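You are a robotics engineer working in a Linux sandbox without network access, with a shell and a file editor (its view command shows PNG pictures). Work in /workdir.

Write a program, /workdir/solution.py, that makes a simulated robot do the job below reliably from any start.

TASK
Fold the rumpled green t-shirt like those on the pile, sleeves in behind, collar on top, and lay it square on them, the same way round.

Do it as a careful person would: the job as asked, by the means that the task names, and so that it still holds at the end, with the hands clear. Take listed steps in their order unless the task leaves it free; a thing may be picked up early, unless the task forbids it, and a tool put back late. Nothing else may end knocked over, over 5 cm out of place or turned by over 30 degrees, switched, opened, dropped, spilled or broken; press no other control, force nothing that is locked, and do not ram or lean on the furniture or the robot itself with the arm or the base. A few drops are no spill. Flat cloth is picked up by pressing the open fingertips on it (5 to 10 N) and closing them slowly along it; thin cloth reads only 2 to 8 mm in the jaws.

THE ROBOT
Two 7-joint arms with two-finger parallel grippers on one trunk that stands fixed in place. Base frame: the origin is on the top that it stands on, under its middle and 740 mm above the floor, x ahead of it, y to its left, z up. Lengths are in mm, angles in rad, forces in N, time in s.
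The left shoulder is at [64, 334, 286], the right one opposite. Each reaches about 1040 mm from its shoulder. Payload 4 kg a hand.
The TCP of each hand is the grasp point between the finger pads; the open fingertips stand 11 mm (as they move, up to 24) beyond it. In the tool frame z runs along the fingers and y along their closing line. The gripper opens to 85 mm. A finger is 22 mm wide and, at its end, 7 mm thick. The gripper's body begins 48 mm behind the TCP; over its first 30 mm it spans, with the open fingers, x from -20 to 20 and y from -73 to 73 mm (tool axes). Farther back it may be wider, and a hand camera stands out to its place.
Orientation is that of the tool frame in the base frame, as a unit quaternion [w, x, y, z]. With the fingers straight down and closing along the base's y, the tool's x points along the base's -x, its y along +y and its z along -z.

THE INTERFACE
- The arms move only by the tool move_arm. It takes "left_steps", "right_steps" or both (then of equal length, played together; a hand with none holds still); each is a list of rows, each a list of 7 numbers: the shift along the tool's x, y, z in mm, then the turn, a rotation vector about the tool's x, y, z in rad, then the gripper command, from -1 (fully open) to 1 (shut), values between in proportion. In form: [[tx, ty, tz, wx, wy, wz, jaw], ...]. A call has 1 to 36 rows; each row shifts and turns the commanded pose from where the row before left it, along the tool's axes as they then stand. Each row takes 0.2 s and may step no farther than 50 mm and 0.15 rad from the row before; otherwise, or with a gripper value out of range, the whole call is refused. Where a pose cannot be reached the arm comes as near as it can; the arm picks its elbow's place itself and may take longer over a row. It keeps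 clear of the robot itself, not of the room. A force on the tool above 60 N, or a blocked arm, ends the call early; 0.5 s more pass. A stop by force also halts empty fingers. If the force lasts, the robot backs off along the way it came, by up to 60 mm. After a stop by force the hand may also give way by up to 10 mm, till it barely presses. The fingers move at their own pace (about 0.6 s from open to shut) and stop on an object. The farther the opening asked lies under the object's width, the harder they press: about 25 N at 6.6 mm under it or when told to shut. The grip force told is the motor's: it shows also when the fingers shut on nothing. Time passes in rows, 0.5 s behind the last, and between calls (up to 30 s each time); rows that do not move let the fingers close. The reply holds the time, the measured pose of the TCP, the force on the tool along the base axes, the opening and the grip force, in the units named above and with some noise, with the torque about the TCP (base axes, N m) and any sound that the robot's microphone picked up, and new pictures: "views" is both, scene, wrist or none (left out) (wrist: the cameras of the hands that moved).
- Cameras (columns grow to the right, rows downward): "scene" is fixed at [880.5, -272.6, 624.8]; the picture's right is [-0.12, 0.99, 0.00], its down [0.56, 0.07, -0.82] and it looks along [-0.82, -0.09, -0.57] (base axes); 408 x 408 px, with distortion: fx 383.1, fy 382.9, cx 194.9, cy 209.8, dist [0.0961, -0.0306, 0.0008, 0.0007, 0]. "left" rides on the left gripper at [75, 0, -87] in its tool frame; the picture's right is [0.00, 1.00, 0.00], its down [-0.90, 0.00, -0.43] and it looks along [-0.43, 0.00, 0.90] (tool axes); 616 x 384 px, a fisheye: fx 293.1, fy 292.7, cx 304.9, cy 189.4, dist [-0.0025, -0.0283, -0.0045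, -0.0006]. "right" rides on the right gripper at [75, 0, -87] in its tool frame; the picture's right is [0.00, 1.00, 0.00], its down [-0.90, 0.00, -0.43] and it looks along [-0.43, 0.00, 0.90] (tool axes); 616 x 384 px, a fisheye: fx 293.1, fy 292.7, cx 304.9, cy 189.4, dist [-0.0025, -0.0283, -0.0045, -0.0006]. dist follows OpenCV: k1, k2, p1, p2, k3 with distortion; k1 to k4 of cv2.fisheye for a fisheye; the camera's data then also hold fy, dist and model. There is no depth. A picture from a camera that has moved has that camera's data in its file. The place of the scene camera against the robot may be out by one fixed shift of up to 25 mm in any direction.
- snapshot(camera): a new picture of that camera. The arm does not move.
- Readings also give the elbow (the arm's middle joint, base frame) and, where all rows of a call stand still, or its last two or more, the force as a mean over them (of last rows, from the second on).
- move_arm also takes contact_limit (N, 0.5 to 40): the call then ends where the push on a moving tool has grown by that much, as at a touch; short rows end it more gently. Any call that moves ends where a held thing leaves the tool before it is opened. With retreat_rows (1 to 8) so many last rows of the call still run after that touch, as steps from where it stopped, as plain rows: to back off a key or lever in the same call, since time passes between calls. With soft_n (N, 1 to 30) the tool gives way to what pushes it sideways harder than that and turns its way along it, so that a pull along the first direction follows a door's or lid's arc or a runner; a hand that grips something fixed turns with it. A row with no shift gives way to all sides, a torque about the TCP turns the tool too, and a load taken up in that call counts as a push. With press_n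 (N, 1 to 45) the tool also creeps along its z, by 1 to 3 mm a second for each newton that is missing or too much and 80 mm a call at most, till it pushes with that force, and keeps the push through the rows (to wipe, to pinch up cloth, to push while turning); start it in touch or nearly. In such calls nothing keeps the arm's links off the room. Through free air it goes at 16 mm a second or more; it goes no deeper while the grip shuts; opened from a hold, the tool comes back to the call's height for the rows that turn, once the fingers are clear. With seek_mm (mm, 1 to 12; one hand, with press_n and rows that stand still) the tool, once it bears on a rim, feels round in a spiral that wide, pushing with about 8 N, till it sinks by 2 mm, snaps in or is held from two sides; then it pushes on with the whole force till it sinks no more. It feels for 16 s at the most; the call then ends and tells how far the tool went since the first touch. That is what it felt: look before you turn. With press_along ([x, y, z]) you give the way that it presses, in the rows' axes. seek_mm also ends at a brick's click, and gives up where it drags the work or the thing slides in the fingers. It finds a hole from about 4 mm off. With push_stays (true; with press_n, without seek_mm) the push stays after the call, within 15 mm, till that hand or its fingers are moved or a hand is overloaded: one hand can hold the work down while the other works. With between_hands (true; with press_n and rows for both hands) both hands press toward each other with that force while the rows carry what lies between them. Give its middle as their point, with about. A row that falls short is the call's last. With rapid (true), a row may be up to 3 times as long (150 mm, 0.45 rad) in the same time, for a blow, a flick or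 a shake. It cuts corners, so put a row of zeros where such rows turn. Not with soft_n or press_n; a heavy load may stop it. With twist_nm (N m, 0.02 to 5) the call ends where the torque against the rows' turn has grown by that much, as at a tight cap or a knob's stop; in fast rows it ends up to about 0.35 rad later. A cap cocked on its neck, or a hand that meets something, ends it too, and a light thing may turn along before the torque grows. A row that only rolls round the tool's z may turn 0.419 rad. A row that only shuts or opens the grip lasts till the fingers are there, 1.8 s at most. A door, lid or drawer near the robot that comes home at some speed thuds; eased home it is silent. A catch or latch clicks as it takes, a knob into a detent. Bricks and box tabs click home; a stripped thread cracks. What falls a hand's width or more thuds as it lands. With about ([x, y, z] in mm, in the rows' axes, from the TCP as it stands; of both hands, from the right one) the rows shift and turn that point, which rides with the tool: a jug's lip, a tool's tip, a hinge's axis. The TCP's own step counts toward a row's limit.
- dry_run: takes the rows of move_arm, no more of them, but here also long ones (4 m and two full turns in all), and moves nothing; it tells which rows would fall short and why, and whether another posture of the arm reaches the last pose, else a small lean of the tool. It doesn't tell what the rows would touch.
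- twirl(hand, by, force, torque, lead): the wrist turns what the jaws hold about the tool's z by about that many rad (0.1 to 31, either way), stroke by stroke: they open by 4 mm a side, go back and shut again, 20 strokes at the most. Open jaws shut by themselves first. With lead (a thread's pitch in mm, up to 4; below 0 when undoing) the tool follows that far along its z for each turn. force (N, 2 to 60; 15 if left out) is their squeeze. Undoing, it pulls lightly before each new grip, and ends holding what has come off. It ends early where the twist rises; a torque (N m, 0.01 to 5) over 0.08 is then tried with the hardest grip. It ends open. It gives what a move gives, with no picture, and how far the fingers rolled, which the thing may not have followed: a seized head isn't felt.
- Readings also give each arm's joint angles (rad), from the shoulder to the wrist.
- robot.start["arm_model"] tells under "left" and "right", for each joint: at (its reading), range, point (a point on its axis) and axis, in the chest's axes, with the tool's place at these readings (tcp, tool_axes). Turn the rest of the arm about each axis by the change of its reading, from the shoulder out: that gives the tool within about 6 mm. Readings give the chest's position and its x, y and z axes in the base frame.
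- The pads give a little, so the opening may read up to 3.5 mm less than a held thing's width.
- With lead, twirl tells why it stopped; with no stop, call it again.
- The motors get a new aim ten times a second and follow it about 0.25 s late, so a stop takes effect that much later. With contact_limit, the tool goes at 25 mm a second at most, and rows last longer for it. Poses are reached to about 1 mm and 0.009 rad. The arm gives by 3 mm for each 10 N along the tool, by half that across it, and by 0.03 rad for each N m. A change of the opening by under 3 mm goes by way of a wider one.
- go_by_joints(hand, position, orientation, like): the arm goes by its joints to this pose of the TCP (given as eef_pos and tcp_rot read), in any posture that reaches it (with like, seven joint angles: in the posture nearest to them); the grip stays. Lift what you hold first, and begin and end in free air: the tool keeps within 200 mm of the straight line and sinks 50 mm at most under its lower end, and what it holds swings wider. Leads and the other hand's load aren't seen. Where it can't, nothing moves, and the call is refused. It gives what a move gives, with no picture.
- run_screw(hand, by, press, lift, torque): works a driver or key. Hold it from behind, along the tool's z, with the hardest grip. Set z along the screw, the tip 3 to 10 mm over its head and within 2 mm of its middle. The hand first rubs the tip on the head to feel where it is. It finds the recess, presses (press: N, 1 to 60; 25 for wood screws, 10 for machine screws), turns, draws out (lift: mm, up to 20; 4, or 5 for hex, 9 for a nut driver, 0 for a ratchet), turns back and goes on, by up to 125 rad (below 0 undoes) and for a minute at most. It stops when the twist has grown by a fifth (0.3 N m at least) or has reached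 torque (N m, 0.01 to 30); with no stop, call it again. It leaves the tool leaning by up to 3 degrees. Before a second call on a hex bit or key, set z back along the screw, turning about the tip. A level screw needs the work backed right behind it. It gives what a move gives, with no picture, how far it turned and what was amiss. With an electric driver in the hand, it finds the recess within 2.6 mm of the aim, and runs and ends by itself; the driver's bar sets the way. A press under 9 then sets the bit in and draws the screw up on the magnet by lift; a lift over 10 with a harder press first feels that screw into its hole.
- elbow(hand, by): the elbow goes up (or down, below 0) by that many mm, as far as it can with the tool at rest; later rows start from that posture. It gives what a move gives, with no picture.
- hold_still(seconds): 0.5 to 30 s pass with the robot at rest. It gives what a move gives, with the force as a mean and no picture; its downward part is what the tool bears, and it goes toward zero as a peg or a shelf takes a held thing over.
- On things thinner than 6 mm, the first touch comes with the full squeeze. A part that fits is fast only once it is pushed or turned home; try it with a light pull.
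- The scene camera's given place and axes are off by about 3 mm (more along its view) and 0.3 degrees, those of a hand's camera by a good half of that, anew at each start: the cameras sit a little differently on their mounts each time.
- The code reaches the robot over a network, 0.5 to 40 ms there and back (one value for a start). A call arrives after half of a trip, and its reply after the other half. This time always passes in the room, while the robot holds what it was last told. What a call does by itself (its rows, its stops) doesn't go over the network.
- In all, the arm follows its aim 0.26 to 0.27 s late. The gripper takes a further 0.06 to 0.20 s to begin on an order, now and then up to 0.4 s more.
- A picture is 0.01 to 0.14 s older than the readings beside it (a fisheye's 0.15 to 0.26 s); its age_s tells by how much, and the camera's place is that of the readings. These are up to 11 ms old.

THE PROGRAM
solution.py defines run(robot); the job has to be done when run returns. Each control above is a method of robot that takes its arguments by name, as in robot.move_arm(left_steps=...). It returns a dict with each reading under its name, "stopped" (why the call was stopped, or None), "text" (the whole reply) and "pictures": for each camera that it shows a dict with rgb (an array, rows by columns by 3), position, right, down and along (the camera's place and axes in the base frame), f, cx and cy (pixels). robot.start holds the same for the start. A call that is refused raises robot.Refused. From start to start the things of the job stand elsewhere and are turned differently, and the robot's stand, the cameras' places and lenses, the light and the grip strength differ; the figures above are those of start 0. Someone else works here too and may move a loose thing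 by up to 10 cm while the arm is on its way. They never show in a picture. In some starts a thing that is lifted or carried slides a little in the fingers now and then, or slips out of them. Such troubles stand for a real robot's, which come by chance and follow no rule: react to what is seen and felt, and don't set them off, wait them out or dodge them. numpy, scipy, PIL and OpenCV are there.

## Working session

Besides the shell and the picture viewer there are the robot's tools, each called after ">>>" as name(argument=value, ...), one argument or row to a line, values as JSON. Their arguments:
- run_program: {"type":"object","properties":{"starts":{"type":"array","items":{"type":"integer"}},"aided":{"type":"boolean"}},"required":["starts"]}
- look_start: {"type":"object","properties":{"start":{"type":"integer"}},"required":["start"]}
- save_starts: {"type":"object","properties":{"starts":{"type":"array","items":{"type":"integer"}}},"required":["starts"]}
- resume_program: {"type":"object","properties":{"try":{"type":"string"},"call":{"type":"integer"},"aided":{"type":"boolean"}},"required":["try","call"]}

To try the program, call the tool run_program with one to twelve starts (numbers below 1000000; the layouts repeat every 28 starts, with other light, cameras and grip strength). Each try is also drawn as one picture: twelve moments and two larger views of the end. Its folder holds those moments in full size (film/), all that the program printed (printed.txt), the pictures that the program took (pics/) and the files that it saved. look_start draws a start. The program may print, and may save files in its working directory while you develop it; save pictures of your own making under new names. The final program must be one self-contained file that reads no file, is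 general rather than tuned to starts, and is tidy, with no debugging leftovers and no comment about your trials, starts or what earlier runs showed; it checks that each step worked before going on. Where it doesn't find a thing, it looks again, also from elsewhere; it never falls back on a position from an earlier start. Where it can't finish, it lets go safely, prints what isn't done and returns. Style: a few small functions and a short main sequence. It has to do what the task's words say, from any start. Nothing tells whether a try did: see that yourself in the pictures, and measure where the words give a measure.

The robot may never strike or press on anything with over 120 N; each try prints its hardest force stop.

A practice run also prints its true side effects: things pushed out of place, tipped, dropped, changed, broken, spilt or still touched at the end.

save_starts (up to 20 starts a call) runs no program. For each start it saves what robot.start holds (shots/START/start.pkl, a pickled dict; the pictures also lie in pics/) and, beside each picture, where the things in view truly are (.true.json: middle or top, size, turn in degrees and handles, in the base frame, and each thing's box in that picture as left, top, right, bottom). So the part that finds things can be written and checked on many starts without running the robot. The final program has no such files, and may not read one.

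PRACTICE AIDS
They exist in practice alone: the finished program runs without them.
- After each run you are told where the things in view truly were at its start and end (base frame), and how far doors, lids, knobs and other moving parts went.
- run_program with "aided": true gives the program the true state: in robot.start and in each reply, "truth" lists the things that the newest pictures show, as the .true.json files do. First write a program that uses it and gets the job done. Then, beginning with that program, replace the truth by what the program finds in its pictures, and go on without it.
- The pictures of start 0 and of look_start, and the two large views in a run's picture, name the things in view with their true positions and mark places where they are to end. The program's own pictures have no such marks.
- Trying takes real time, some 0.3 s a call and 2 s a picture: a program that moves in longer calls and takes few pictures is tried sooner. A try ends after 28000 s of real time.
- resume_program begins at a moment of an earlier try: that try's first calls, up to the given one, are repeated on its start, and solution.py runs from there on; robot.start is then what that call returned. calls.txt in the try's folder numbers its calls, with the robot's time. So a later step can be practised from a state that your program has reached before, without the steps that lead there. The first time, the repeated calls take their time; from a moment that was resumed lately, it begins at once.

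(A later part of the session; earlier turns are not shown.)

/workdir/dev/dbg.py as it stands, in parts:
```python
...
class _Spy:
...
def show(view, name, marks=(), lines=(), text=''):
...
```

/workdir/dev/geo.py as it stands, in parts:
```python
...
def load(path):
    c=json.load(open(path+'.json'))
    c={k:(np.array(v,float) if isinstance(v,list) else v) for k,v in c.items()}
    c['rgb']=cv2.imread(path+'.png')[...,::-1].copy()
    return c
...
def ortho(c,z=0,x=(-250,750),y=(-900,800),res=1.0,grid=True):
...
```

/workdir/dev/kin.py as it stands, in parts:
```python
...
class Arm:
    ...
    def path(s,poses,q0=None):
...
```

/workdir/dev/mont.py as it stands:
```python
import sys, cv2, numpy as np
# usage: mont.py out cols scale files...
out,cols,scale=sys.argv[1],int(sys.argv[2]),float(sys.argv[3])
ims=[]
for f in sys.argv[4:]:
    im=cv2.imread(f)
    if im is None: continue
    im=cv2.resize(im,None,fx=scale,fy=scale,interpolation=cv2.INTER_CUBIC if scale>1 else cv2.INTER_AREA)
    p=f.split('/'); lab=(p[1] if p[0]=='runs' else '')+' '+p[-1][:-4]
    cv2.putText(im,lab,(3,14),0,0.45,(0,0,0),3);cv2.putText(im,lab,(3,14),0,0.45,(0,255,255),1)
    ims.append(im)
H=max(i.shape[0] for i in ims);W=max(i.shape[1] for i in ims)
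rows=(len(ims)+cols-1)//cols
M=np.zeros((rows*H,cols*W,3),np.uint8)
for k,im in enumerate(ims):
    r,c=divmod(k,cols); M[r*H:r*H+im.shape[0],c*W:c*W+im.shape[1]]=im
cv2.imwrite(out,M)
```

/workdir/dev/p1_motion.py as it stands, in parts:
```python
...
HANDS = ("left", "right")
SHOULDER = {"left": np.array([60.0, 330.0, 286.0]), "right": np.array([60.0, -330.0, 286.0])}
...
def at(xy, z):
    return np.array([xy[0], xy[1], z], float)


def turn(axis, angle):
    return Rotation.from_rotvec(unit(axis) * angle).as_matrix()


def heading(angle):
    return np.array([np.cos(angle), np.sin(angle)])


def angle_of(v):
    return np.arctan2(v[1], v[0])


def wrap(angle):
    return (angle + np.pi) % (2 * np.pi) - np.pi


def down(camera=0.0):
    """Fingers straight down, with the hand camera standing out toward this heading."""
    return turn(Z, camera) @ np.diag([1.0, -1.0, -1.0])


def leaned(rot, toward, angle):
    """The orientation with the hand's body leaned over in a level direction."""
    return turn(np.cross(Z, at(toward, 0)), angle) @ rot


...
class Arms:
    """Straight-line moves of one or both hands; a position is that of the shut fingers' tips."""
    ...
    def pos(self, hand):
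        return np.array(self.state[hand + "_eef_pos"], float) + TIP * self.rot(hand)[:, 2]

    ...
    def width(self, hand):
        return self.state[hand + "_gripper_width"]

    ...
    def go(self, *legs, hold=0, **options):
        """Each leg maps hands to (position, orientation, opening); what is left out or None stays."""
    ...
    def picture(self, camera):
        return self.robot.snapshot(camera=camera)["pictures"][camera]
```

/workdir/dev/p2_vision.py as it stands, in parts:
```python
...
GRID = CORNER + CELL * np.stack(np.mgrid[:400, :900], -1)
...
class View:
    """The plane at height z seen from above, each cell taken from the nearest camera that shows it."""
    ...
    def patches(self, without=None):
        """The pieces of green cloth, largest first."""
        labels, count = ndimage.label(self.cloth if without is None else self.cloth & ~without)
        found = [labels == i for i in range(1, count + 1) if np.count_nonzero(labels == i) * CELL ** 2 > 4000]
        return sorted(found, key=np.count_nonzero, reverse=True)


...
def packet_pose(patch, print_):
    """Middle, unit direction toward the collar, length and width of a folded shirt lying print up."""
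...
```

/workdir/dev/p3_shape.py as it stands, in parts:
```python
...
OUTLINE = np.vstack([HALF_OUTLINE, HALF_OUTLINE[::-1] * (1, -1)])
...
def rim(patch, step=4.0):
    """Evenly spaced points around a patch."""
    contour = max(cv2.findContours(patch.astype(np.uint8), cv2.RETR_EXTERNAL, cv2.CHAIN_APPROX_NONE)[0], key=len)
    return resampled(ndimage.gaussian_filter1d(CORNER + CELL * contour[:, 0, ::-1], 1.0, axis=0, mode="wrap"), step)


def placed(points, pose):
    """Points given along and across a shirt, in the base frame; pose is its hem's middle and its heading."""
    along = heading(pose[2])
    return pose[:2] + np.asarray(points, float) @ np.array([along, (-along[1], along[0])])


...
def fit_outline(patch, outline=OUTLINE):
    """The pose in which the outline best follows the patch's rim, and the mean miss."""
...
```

View /tmp/a.png

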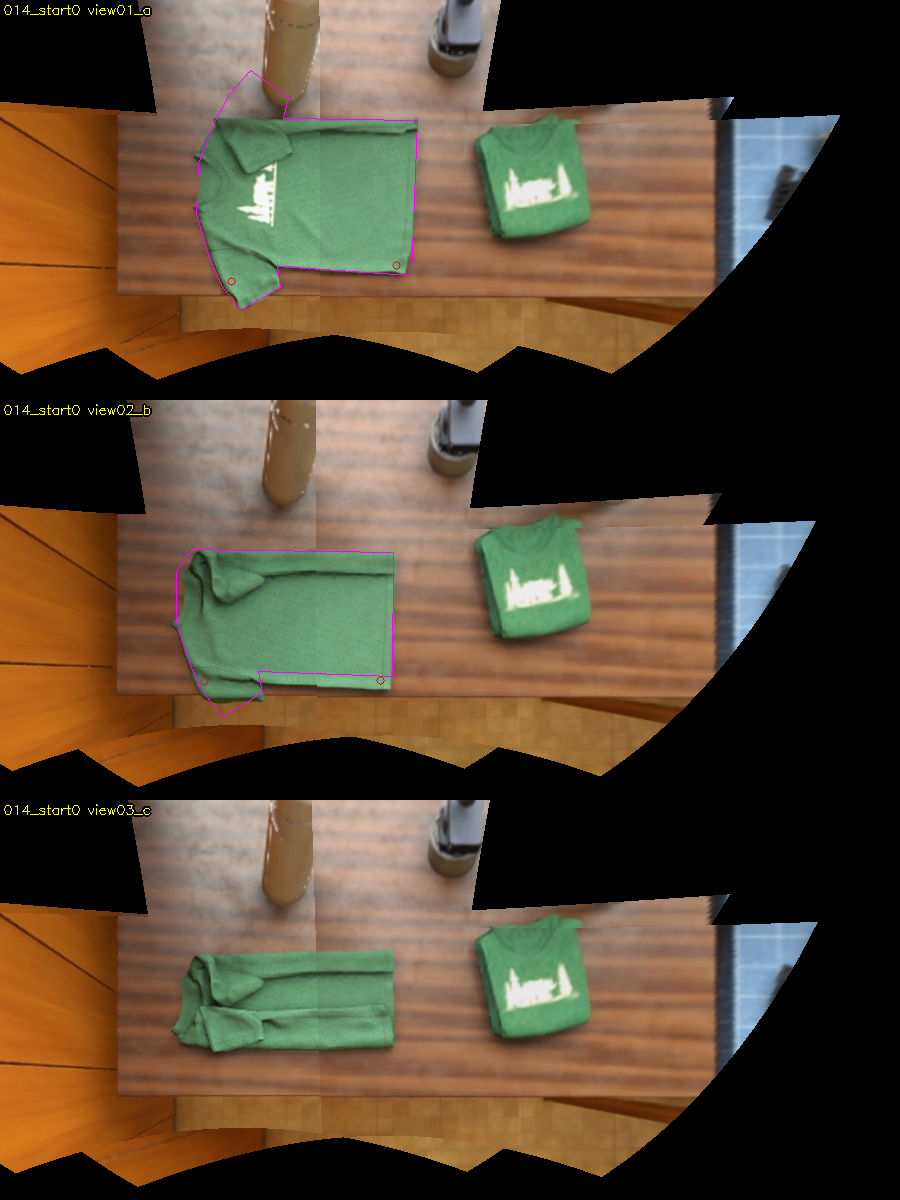

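View /tmp/b.png

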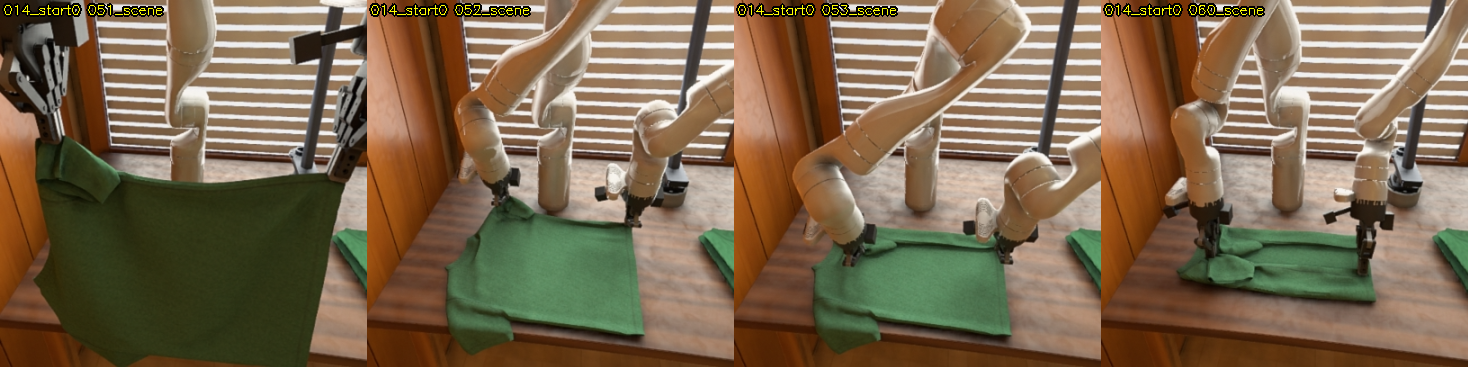

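```bash
cd /workdir; cat > dev/z1.py <<'E'
import sys; sys.path.insert(0,'dev')
from geo import *
# usage: z1.py x0 x1 y0 y1 z res cols paths...
x0,x1,y0,y1,z,res,cols=map(float,sys.argv[1:8]); cols=int(cols)
ims=[ortho(load(p),z,x=(x0,x1),y=(y0,y1),res=res) for p in sys.argv[8:]]
while len(ims)%cols: ims.append(0*ims[0])
cv2.imwrite('/tmp/a.png',np.vstack([np.hstack(ims[i:i+cols]) for i in range(0,len(ims),cols)])[...,::-1])
E
d=runs/014_start0/pics; python3 dev/z1.py 160 540 -590 -80 6 0.7 2 $d/056_right $d/063_right; python3 dev/mont.py /tmp/b.png 2 1 $d/050_*.png $d/052_left.png $d/052_right.png $d/053_left.png $d/053_right.png
```

```text
(no output)
```

View /tmp/a.png

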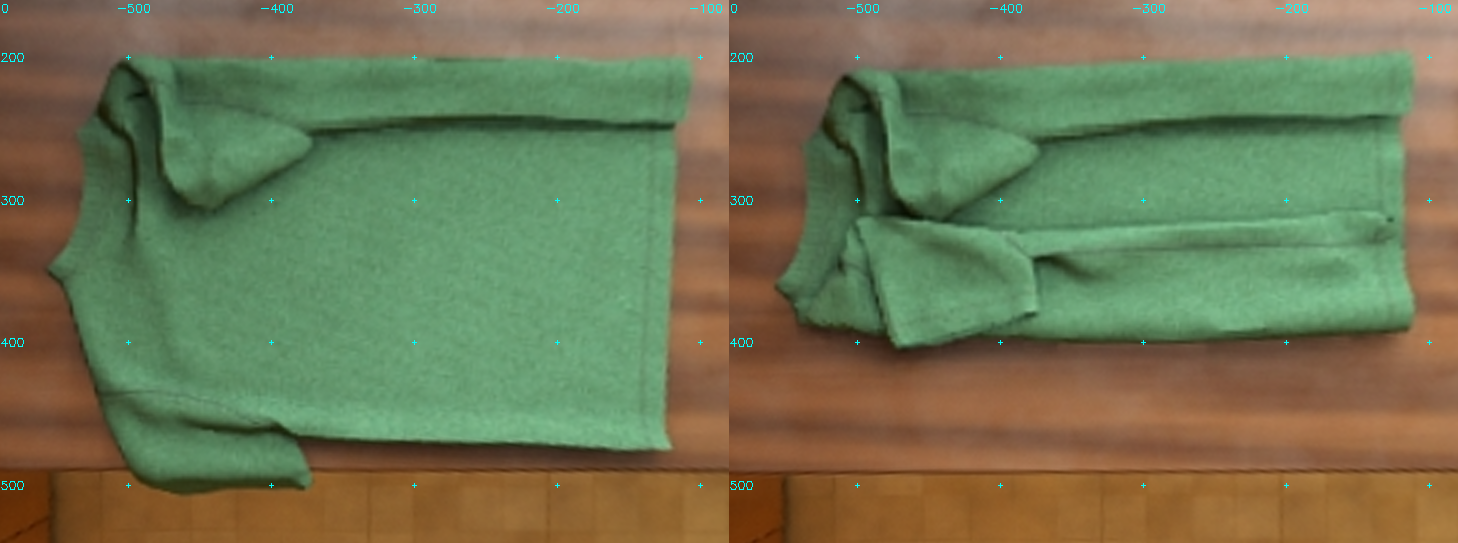

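View /tmp/b.png

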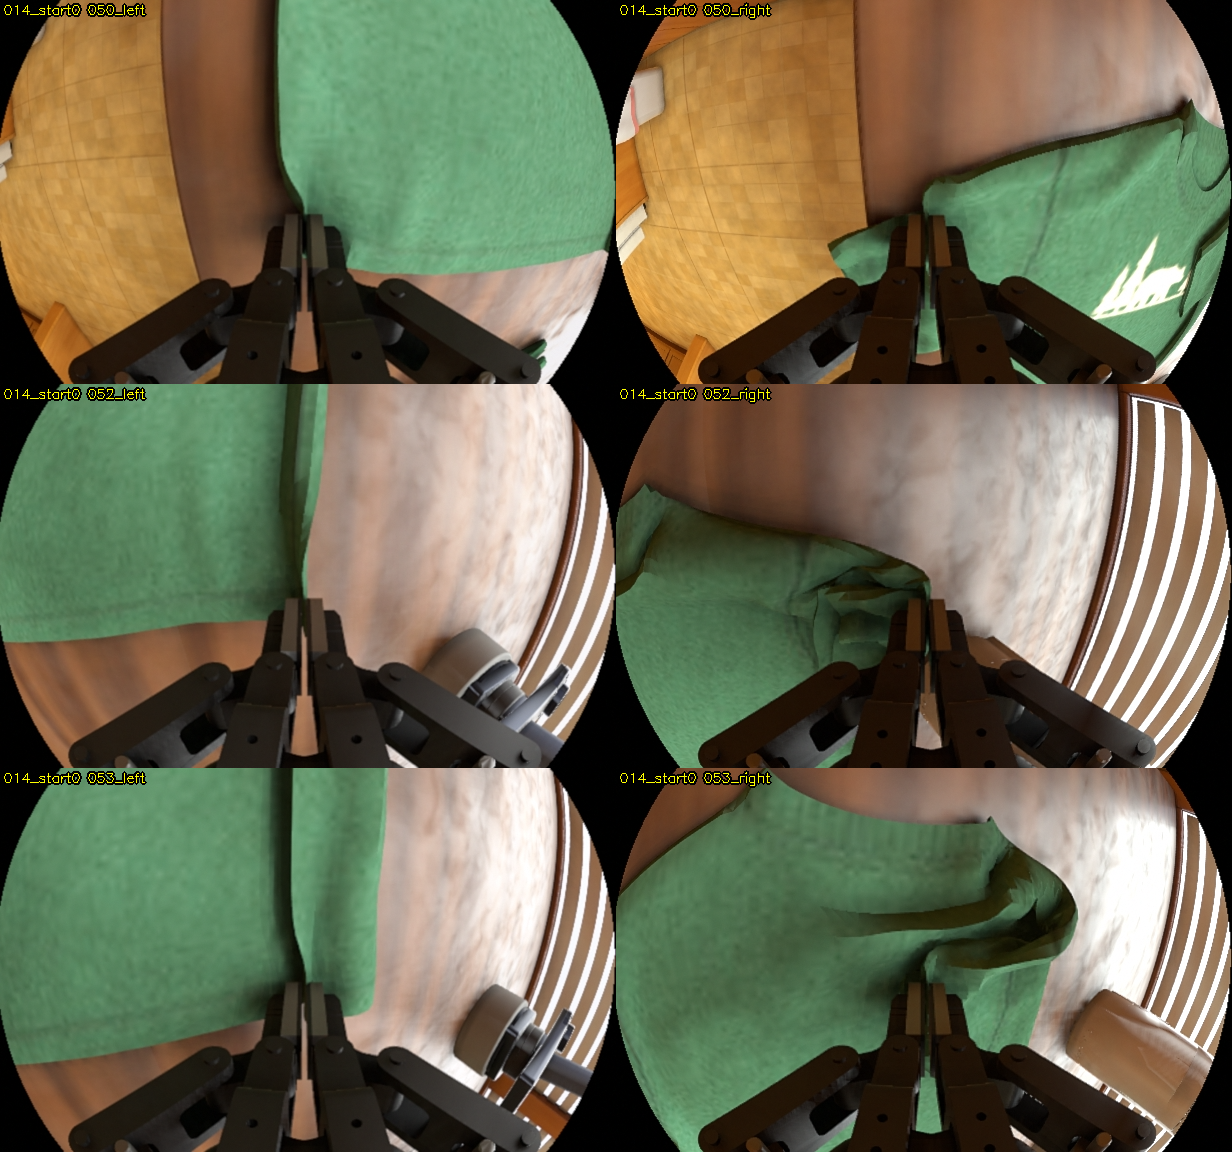

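```bash
cd /workdir
cat > dev/e8.py <<'E'
def facing(hand, xy, across):
    camera = angle_of(across) + np.pi / 2
    return down(camera if heading(camera) @ (xy - SHOULDER[hand][:2]) > 0 else camera + np.pi)

def look(A, y):
    A.go({"left": ((370, y + 150, 420), down(), 85), "right": ((370, y - 150, 420), down(), 85)}, hold=1, views="wrist")
    return View([A.state["pictures"][h] for h in HANDS])

def pinch(A, spots, opening=36, z=6):
    A.go({h: (at(p, 60), facing(h, p, d), opening) for h, (p, d) in spots.items()}, {h: (at(p, z),) for h, (p, d) in spots.items()})
    A.go({h: (None, None, 0) for h in spots}, press_n=7)

def local(points, pose):
    along = heading(pose[2])
    return (np.asarray(points, float) - pose[:2]) @ np.array([along, (-along[1], along[0])]).T

def far_holds(patch, pose, front):
    side = np.sign(placed([0, 1], pose)[0] - pose[0])
    pts = local(rim(patch, 2.0), pose) * (1, side)
    near = pts[np.linalg.norm(pts - (0, 155), axis=1) < 60]
    corner = near[np.argmax(near @ (-1, 1))]
    hem = corner + (16, -14)
    world = rim(patch, 2.0)
    ok = (world[:, 0] < front - 24) & (pts[:, 0] > 320) & (pts[:, 1] < 222)
    edge = pts[ok][np.argmax(pts[ok][:, 1])]
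    sleeve = edge + (-18, 0)
    return side, hem, sleeve

def ends(patch, pose, u):
    pts = local(GRID[patch], pose)
    v = pts[np.abs(pts[:, 1] - u) < 4, 0]
    return v.min(), v.max()

def run(robot):
    A = Arms(_Spy(robot)); front = 487; W = 94; xc = 246; yc = -300
    v = View([A.picture(h) for h in HANDS]); p = v.patches()[0]; pose, cost = fit_outline(p); print(pose, cost)
    pile = packet_pose(View([A.picture("left")], 42).patches()[0] , v.print) if False else (np.array([257., 152.]), heading(np.radians(191)))
    a, b = ends(p, pose, W)
    M = {"left": np.array([a + 14, W]), "right": np.array([b - 15, W])}
    P = {h: placed(M[h], pose) for h in HANDS}
    show(v, "a", lines=[placed(OUTLINE, pose)], marks=P.values())
    pinch(A, {h: (P[h], X) for h in HANDS})
    span = M["right"][0] - M["left"][0] + 3
    Yh = {"left": yc + span / 2, "right": yc - span / 2}
    R = {h: facing(h, np.array([300, Yh[h]]), X) for h in HANDS}
    def both(x, z, lean=0):
        return {h: ((x, Yh[h], z), leaned(R[h], X, lean)) for h in HANDS}
    A.go({h: (A.pos(h) + 100 * Z,) for h in HANDS}, both(front - 60, 380), both(front + 40, 380), views="scene")
    A.go(both(front + 40, 200), both(330, 70), both(xc - W + 18, 12), views="both")
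    A.go({h: (None, None, 24) for h in HANDS}, hold=2)
    A.go(both(xc - W - 12, 20), both(xc - W, 100), views="scene")
    v = look(A, yc); p = v.patches()[0]
    out = OUTLINE.copy(); out[:, 1] = np.maximum(out[:, 1], -W)
    pose, cost = fit_outline(p, out); print(pose, cost)
    side, hem, sleeve = far_holds(p, pose, front); print(side, hem, sleeve)
    P = {"left": placed(hem * (1, side), pose), "right": placed(sleeve * (1, side), pose)}
    show(v, "b", lines=[placed(out, pose)], marks=P.values())
    across = placed([0, side], pose) - pose[:2]
    pinch(A, {h: (P[h], across) for h in HANDS})
    M = {"left": hem, "right": sleeve}
    def arc(a):
        return {h: (at(placed([M[h][0], side * (W + (M[h][1] - W) * np.cos(a))], pose), 14 + 0.8 * (M[h][1] - W) * np.sin(a)), leaned(facing(h, P[h], across), -across, 0.1 * a)) for h in HANDS}
    A.go(*[{**arc(a), "step": 25} for a in (0.6, 1.1, 1.6, 2.1, 2.6, np.pi)], views="scene")
    A.go({h: (None, None, 24) for h in HANDS}, hold=2)
    A.go({h: (A.pos(h) + (-25, 0, 10),) for h in HANDS}, {h: (A.pos(h) + (-15, 0, 80),) for h in HANDS})
    v = look(A, yc); p = v.patches()[0]
    out = OUTLINE.copy(); out[:, 1] = np.clip(out[:, 1], -W, W)
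    pose, cost = fit_outline(p, out); print(pose, cost)
    show(v, "c", lines=[placed(out, pose)])
    along = heading(pose[2]); a, b = ends(p, pose, 0)
    h = "right"; p0 = placed([a + 14, 0], pose)
    A.go({"left": ((400, 150, 400),)})
    pinch(A, {h: (p0, along)})
    R = A.wish[h]
    A.go({h: (at(placed([90, 0], pose), 100),), "step": 35}, {h: (at(placed([210, 0], pose), 190),), "step": 35}, views="scene")
    A.go({h: (at(placed([330, 0], pose), 120), leaned(R, along, 0.4)), "step": 35}, {h: (at(placed([400, 0], pose), 28), leaned(R, along, 0.7)), "step": 35}, views="scene")
    A.go({h: (None, None, 24)}, hold=2)
    A.go({h: (at(placed([440, 0], pose), 45),)}, {h: (at(placed([440, 0], pose), 120),)})
    v = look(A, yc); p = v.patches()[0]; show(v, "d")
    a, b = ends(p, pose, 0); print(a, b)
    h = "left"; p0 = placed([a + 16, 0], pose)
    A.go({"right": ((430, -560, 400),)})
    pinch(A, {h: (p0, along)}, 56, 10)
    R = A.wish[h]
    A.go({h: (at(placed([a + 60, 0], pose), 130),), "step": 35}, {h: (at(placed([a + 150, 0], pose), 300),), "step": 35}, views="scene")
    out = -pile[1]; R = turn(Z, wrap(angle_of(out) - pose[2])) @ R
    def over(s, z, lean): return {h: (at(pile[0] + s * out, z), leaned(R, out, lean)), "step": 30}
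    A.go({**over(-70, 310, 0), "step": 40}, hold=2, views="scene")
    A.go(over(-70, 240, 0.1), over(20, 170, 0.4), over(100, 62, 0.8), views="scene")
    A.go({h: (None, None, 30)}, hold=2)
    A.go(over(150, 75, 0.8), over(150, 150, 0.5))
    A.go({"left": ((370, 150, 420), down(), 85)}, hold=1, views="both")
    show(View([A.state["pictures"]["left"]], 55), "e")
E
cat dev/p1_motion.py dev/p2_vision.py dev/p3_shape.py dev/dbg.py dev/e8.py > solution.py; python3 -c "import solution"
```

```text
(no output)
```

>>> resume_program(
  try="013_start0",
  call=27,
)

```text
start 0: the program crashed; ended at 124 s after 9 calls; force stops 0; side effects: none; picture: runs/015_start0/film.png
truly, at the start (base frame, mm): green t-shirt middle [309.0, -297.0, 26.0]; folded green t-shirt middle [257.0, 152.0, 31.0], turned 101.0 degrees; folded green t-shirt middle [246.0, 140.0, 10.0], turned 98.0 degrees
truly, at the end (base frame, mm): green t-shirt middle [347.0, -492.0, 13.0]
[294.8 -71.6  -1.6] 5.868563241104447
[  81.1 -507.5    0.1] 15.484010471531096
Traceback (most recent call last):
  File "solution.py", line 344, in run
    side, hem, sleeve = far_holds(p, pose, front); print(side, hem, sleeve)
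                        ~~~~~~~~~^^^^^^^^^^^^^^^^
  File "solution.py", line 310, in far_holds
    corner = near[np.argmax(near @ (-1, 1))]
                  ~~~~~~~~~^^^^^^^^^^^^^^^^
ValueError: attempt to get argmax of an empty sequence
```

```bash
cd /workdir; d=$(ls -d runs/* | tail -1); cut -c1-230 $d/moves.txt; python3 dev/mont.py /tmp/a.png 2 0.9 $d/view0*.png;  python3 dev/mont.py /tmp/b.png 5 0.8 $d/pics/*scene.png
```

```text
3 move_ 13 rt6 t109.3  l [390 -90  33] w36.0 F[-0.6  0.7 -0.1] q[ 0.6  0.9 -0.4  1.5  0.5  0.8  0.3] e[326 137 552] r [ 370 -472   28] w36.4 F[-0.1 -0.3  0.2] q[ 0.   0.7  0.7  2.2 -0.9  0.5 -0.3] e[ 328 -326  613]
4 move_ 1 rt22 t111.3  l [390 -90  26] w0.0 F[-0.5  1.9  7.6] q[ 0.7  0.9 -0.4  1.5  0.5  0.8  0.3] e[325 135 546] r [ 371 -472   26] w3.6 F[0.5 0.  7.2] q[ 0.   0.7  0.7  2.2 -0.9  0.5 -0.3] e[ 327 -324  612]
5 move_ 13 rt32 t114.6  l [ 524 -106  399] w0.0 F[-0.3  0.7  0.1] q[ 0.6  0.8 -0.5  0.5  0.4  1.8  0.7] e[302 163 588] r [ 528 -492  399] w3.6 F[ 0.   0.4 -0.5] q[ 0.2  0.6  1.   1.  -0.5  1.8 -0.9] e[ 287 -305  640]
6 move_ 14 rt41 t118.1  l [ 168 -110   40] w0.0 F[ 1.2 -0.4 -0.4] q[ 1.1  0.8 -0.4  1.8  0.4  0.7 -0.2] e[206  83 594] r [ 177 -494   37] w3.0 F[0.6 0.2 0.4] q[ 0.   0.7  0.9  2.4 -0.6  0.6 -0.2] e[ 349 -336  589]
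7 move_ 3 rt18 t119.7  l [ 169 -110   40] w24.1 F[0.  0.8 0. ] q[ 1.1  0.8 -0.4  1.8  0.4  0.7 -0.2] e[206  83 594] r [ 177 -494   37] w24.3 F[ 0.4 -0.1 -0.1] q[ 0.   0.7  0.9  2.4 -0.6  0.6 -0.2] e[ 349 -336  589]
8 move_ 3 rt12 t120.9  l [ 150 -107  121] w24.1 F[-0.6  0.6  0. ] q[ 1.   0.6 -0.5  1.8  0.4  0.9 -0.1] e[188 133 634] r [ 160 -492  122] w24.3 F[ 0.  -0.9  0.4] q[ 0.3  0.5  1.3  2.4 -0.3  0.7 -0.3] e[ 246 -292  663]
9 move_ 12 rt6 t124.3  l [ 369 -148  445] w85.1 F[-0.4 -0.4 -0.5] q[ 1.   0.6 -0.1  0.5  0.1  1.9 -1. ] e[210 127 627] r [ 371 -452  446] w85.1 F[0.2 0.7 0. ] q[ 1.7 -0.1  2.   1.4  0.1  1.7  0.3] e[  78 -360  708]
```

View /tmp/a.png

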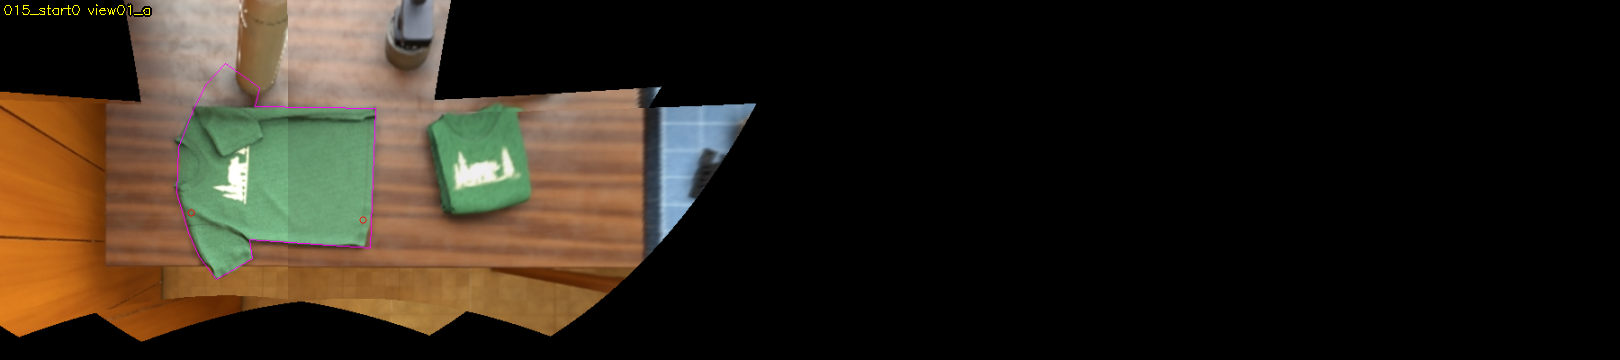

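View /tmp/b.png

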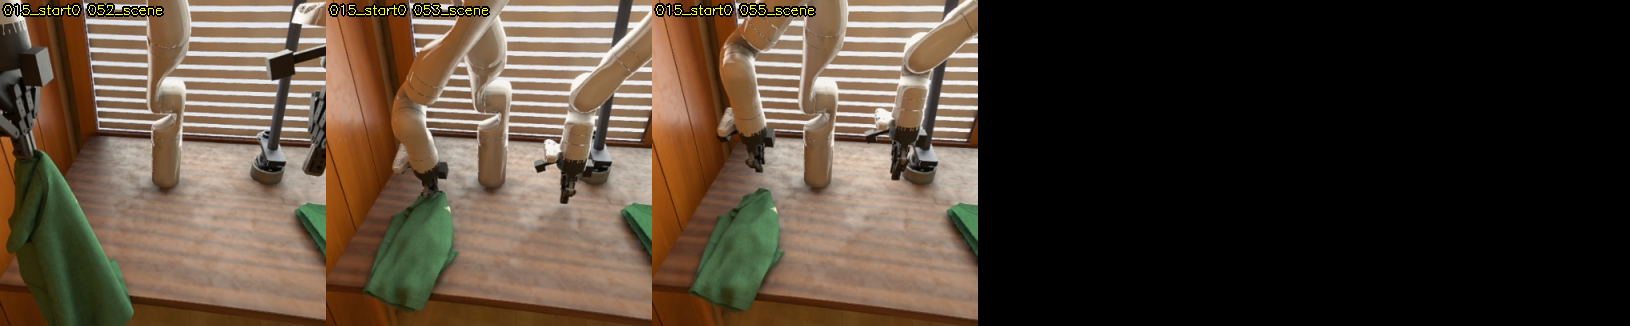

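```bash
cd /workdir; python3 - <<'E'
s=open('dev/e8.py').read()
s=s.replace('''    A.go({h: (None, None, 0) for h in spots}, press_n=7)
''','''    A.go({**{h: (None,) for h in spots}, "rows": 5}, {h: (None, None, 0) for h in spots}, press_n=7)
    bad = {h: spots[h] for h in spots if A.width(h) < 1}
    if bad:
        print("missed", bad); A.go({h: (at(p, 30), None, opening) for h, (p, d) in bad.items()})
        if opening < 60: pinch(A, bad, opening + 14, z)
''')
open('dev/e8.py','w').write(s)
E
cat dev/p1_motion.py dev/p2_vision.py dev/p3_shape.py dev/dbg.py dev/e8.py > solution.py; python3 -c "import solution"
```

```text
(no output)
```

>>> resume_program(
  try="013_start0",
  call=27,
)

```text
start 0: the program ran to its end; ended at 193 s after 32 calls; force stops 0; side effects: pressed on panelling with the arm or base; picture: runs/016_start0/film.png
truly, at the start (base frame, mm): green t-shirt middle [309.0, -297.0, 26.0]; folded green t-shirt middle [257.0, 152.0, 31.0], turned 101.0 degrees; folded green t-shirt middle [246.0, 140.0, 10.0], turned 98.0 degrees
truly, at the end (base frame, mm): green t-shirt middle [273.0, -400.0, 17.0]; folded green t-shirt middle [257.0, 167.0, 31.0], turned 100.0 degrees
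[294.8 -71.6  -1.6] 5.848436717006197
[ 266.  -108.5   -1.6] 7.579538216736588
1.0 [ 47.5 155.8] [344.8 210.9]
[ 270.6 -109.9   -1.6] 6.9446501103608265
  STOP 20 stopped in row 7 (right hand): the arm was blocked (upper arm on something outside); the commanded pose is now the measured one
  STOP 22 stopped in row 2 (right hand): the arm was blocked (upper arm on something outside); the commanded pose is now the measured one
-386.101279646944 -179.84991423619067
  STOP 26 stopped in row 6 (left hand): the held thing left the tool; the commanded pose is now the measured one
```

```bash
cd /workdir; d=$(ls -d runs/* | tail -1); cut -c1-230 $d/moves.txt; python3 dev/mont.py /tmp/a.png 2 0.9 $d/view0*.png;  python3 dev/mont.py /tmp/b.png 5 0.8 $d/pics/*scene.png
```

```text
3 move_ 13 rt6 t109.5  l [390 -90  33] w36.4 F[-0.6  0.6  0.1] q[ 0.7  0.9 -0.4  1.5  0.5  0.8  0.3] e[325 137 552] r [ 370 -472   27] w36.4 F[-0.1 -0.3  0.2] q[ 0.   0.7  0.7  2.2 -0.9  0.5 -0.3] e[ 328 -327  613]
4 move_ 6 rt56 t116.1  l [390 -91  27] w2.5 F[-0.1  0.3  7.9] q[ 0.7  0.9 -0.4  1.5  0.5  0.8  0.3] e[324 131 545] r [ 371 -472   26] w3.7 F[0.1 0.1 7.9] q[ 0.   0.7  0.6  2.2 -0.9  0.5 -0.3] e[ 325 -326  612]
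5 move_ 13 rt26 t119.3  l [ 526 -106  397] w2.5 F[ 0.2  0.2 -0.5] q[ 0.7  0.8 -0.5  0.4  0.4  1.8  0.7] e[303 152 579] r [ 528 -493  400] w3.7 F[ 0.4 -0.1  0. ] q[ 0.1  0.6  1.   1.  -0.5  1.8 -0.9] e[ 290 -308  639]
6 move_ 14 rt33 t122.8  l [ 171 -111   36] w2.5 F[ 0.3  0.2 -0.5] q[ 1.1  0.8 -0.4  1.8  0.5  0.7 -0.2] e[206  82 594] r [ 178 -493   35] w3.7 F[ 0.6 -0.7 -0.4] q[ 0.   0.7  0.9  2.4 -0.6  0.5 -0.2] e[ 351 -339  592]
7 move_ 3 rt10 t124.4  l [ 172 -112   37] w23.3 F[-0.3  0.3  0.2] q[ 1.1  0.8 -0.4  1.8  0.5  0.7 -0.2] e[206  82 594] r [ 178 -493   35] w23.4 F[ 0.4 -0.2 -0.3] q[ 0.   0.7  0.9  2.4 -0.6  0.5 -0.2] e[ 351 -339  592]
8 move_ 3 rt8 t125.5  l [ 151 -107  122] w23.3 F[0.7 0.6 0. ] q[ 1.   0.6 -0.5  1.8  0.4  0.9 -0.1] e[183 132 634] r [ 160 -492  122] w23.4 F[-0.3  0.2  0. ] q[ 0.3  0.4  1.3  2.4 -0.3  0.7 -0.3] e[ 240 -293  662]
9 move_ 12 rt6 t128.9  l [ 369 -149  444] w85.1 F[ 0.1 -0.2  1.4] q[ 1.   0.7 -0.1  0.5  0.1  1.9 -1. ] e[212 126 623] r [ 369 -452  445] w85.4 F[0.2 0.6 1.2] q[ 1.5 -0.2  1.6  1.4  0.2  1.8  0.1] e[  66 -424  696]
10 move_ 13 rt5 t132.8  l [ 420 -162   30] w35.9 F[-0.6  0.1  0.3] q[ 0.7  1.  -0.4  1.2  0.4  1.   0.4] e[330  91 503] r [ 463 -460   28] w36.5 F[-0.3  0.1  0.3] q[ 2.4 -0.7  2.6  2.   0.6  0.6 -1.8] e[ 287 -502  598]
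11 move_ 6 rt19 t134.9  l [ 420 -164   27] w2.4 F[-2.8 -0.2  8.3] q[ 0.7  1.  -0.4  1.2  0.4  1.   0.4] e[329  90 504] r [ 463 -460   26] w2.3 F[-1.2 -0.5  6. ] q[ 2.4 -0.8  2.6  2.   0.6  0.6 -1.8] e[ 295 -499  597]
12 move_ 18 rt35 t139.1  l [ 289 -156   31] w2.4 F[0.  0.3 0. ] q[ 1.2  0.8 -0.2  1.7  0.7  0.7 -0.2] e[179  46 574] r [ 233 -451   36] w2.3 F[0.9 0.6 1.4] q[ 2.3 -0.6  2.7  2.4  0.8  0.5 -1.9] e[ 227 -494  634]
13 move_ 3 rt12 t140.7  l [ 289 -155   31] w24.5 F[-0.8 -1.1  1. ] q[ 1.2  0.8 -0.2  1.7  0.7  0.7 -0.2] e[179  46 574] r [ 233 -451   35] w24.2 F[-1.1  0.1  2. ] q[ 2.3 -0.6  2.7  2.4  0.8  0.5 -1.9] e[ 225 -498  634]
14 move_ 3 rt9 t141.9  l [ 274 -154  112] w24.5 F[ 0.2 -0.2  0.2] q[ 1.2  0.7 -0.2  1.6  0.6  0.8 -0.2] e[166  87 614] r [ 216 -450  117] w24.2 F[0.  0.1 0.7] q[ 1.9 -0.3  2.4  2.4  0.5  0.7 -1.5] e[ 115 -430  693]
15 move_ 13 rt10 t145.2  l [ 369 -149  444] w85.4 F[0.4 0.5 0.1] q[ 1.   0.6 -0.   0.5  0.   1.9 -1. ] e[206 123 620] r [ 374 -453  443] w85.2 F[-0.4 -0.3  0.7] q[ 1.6 -0.4  1.4  1.4  0.4  1.8 -0.1] e[  74 -493  673]
16 move_ 7 rt3 t148.8  l [400 148 423] w85.4 F[ 0.  -0.5  0. ] q[ 0.5  0.2  0.   1.3 -0.   1.7 -0.5] e[126 299 702]
17 move_ 13 rt11 t153.0  r [ 270 -124   28] w36.0 F[ 0.  -0.2  0.8] q[ 1.2  0.6  0.6  2.4 -1.   0.4  0.2] e[148 -95 627]
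18 move_ 6 rt15 t155.2  r [ 271 -125   27] w2.5 F[ 0.5 -0.8  4.6] q[ 1.2  0.6  0.6  2.4 -1.   0.4  0.2] e[149 -96 624]
19 move_ 9 rt21 t157.7  r [ 263 -321  210] w2.5 F[0.1 0.1 0. ] q[ 1.4 -0.3  1.   2.3  0.3  1.  -0.6] e[  37 -472  683]
20 move_ 8 rt22 t160.6 STOP stopped in row 7 (right hand): the arm was blocked (upper arm on somet r [ 261 -472  122] w2.5 F[ 0.7  0.5 -1. ] q[ 1.3 -1.   1.7  2.2  0.6  1.1  0. ] e[ -28 -669  516]
21 move_ 3 rt13 t163.0  r [ 260 -474  122] w23.6 F[ 0.1 -0.5 -0.8] q[ 1.3 -1.   1.7  2.2  0.6  1.1  0. ] e[ -28 -667  517]
22 move_ 5 rt1 t165.0 STOP stopped in row 2 (right hand): the arm was blocked (upper arm on somet r [ 260 -486  115] w23.6 F[-1.   0.4  0. ] q[ 1.3 -1.   1.8  2.1  0.6  1.1  0.1] e[ -24 -668  521]
23 move_ 9 rt5 t168.1  l [ 367 -151  444] w85.4 F[-0.2 -0.4  0.3] q[ 1.   0.6 -0.1  0.5  0.   1.9 -1. ] e[204 123 621] r [ 371 -447  445] w85.0 F[0.4 0.2 0.8] q[ 1.5 -0.3  1.4  1.4  0.3  1.8 -0. ] e[  62 -455  684]
24 move_ 3 rt1 t169.6  r [ 429 -560  420] w85.0 F[-0.3 -0.2  1.1] q[ 1.8 -0.6  1.7  1.2  0.6  1.8  0.1] e[ 130 -535  646]
25 move_ 15 rt4 t173.3  l [284 264  39] w61.8 F[-1.5  0.8  3.5] q[ 0.2  0.5  0.   2.4 -0.1  0.4 -0.1] e[263 284 652]
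26 move_ 6 rt4 t176.0 STOP stopped in row 6 (left hand): the held thing left the tool; the comman l [285 266  36] w27.4 F[0.  0.8 2.6] q[ 0.2  0.5  0.   2.4 -0.1  0.3 -0.1] e[266 286 653]
27 move_ 10 rt4 t178.5  l [276 128 323] w0.2 F[1.  0.6 0.1] q[ 0.7 -0.  -0.1  1.8 -0.   1.3 -0.7] e[ 54 342 705]
28 move_ 15 rt5 t182.1  l [190 137 336] w0.2 F[ 0.1 -0.3  0.4] q[ 0.6 -0.2 -0.3  1.9 -0.1  1.4 -2.6] e[ -1 376 700]
29 move_ 12 rt4 t185.8  l [371 173  77] w0.2 F[-0.1 -0.5 -0.6] q[ 0.2  0.9 -0.   1.5 -0.3  1.4 -1.9] e[394 270 533]
30 move_ 3 rt1 t187.4  l [371 173  77] w30.2 F[ 0.5  1.2 -0.7] q[ 0.2  0.9 -0.   1.5 -0.3  1.4 -1.9] e[394 270 533]
31 move_ 5 rt2 t189.7  l [416 181 171] w30.2 F[-0.7 -0.5 -0.3] q[ 0.2  0.7  0.   1.5 -0.2  1.4 -1.9] e[310 273 621]
32 move_ 14 rt6 t193.1  l [370 153 445] w85.2 F[ 0.   0.  -0.2] q[ 0.2  0.1 -0.4  1.3  0.   1.7 -0.6] e[111 327 704]
```

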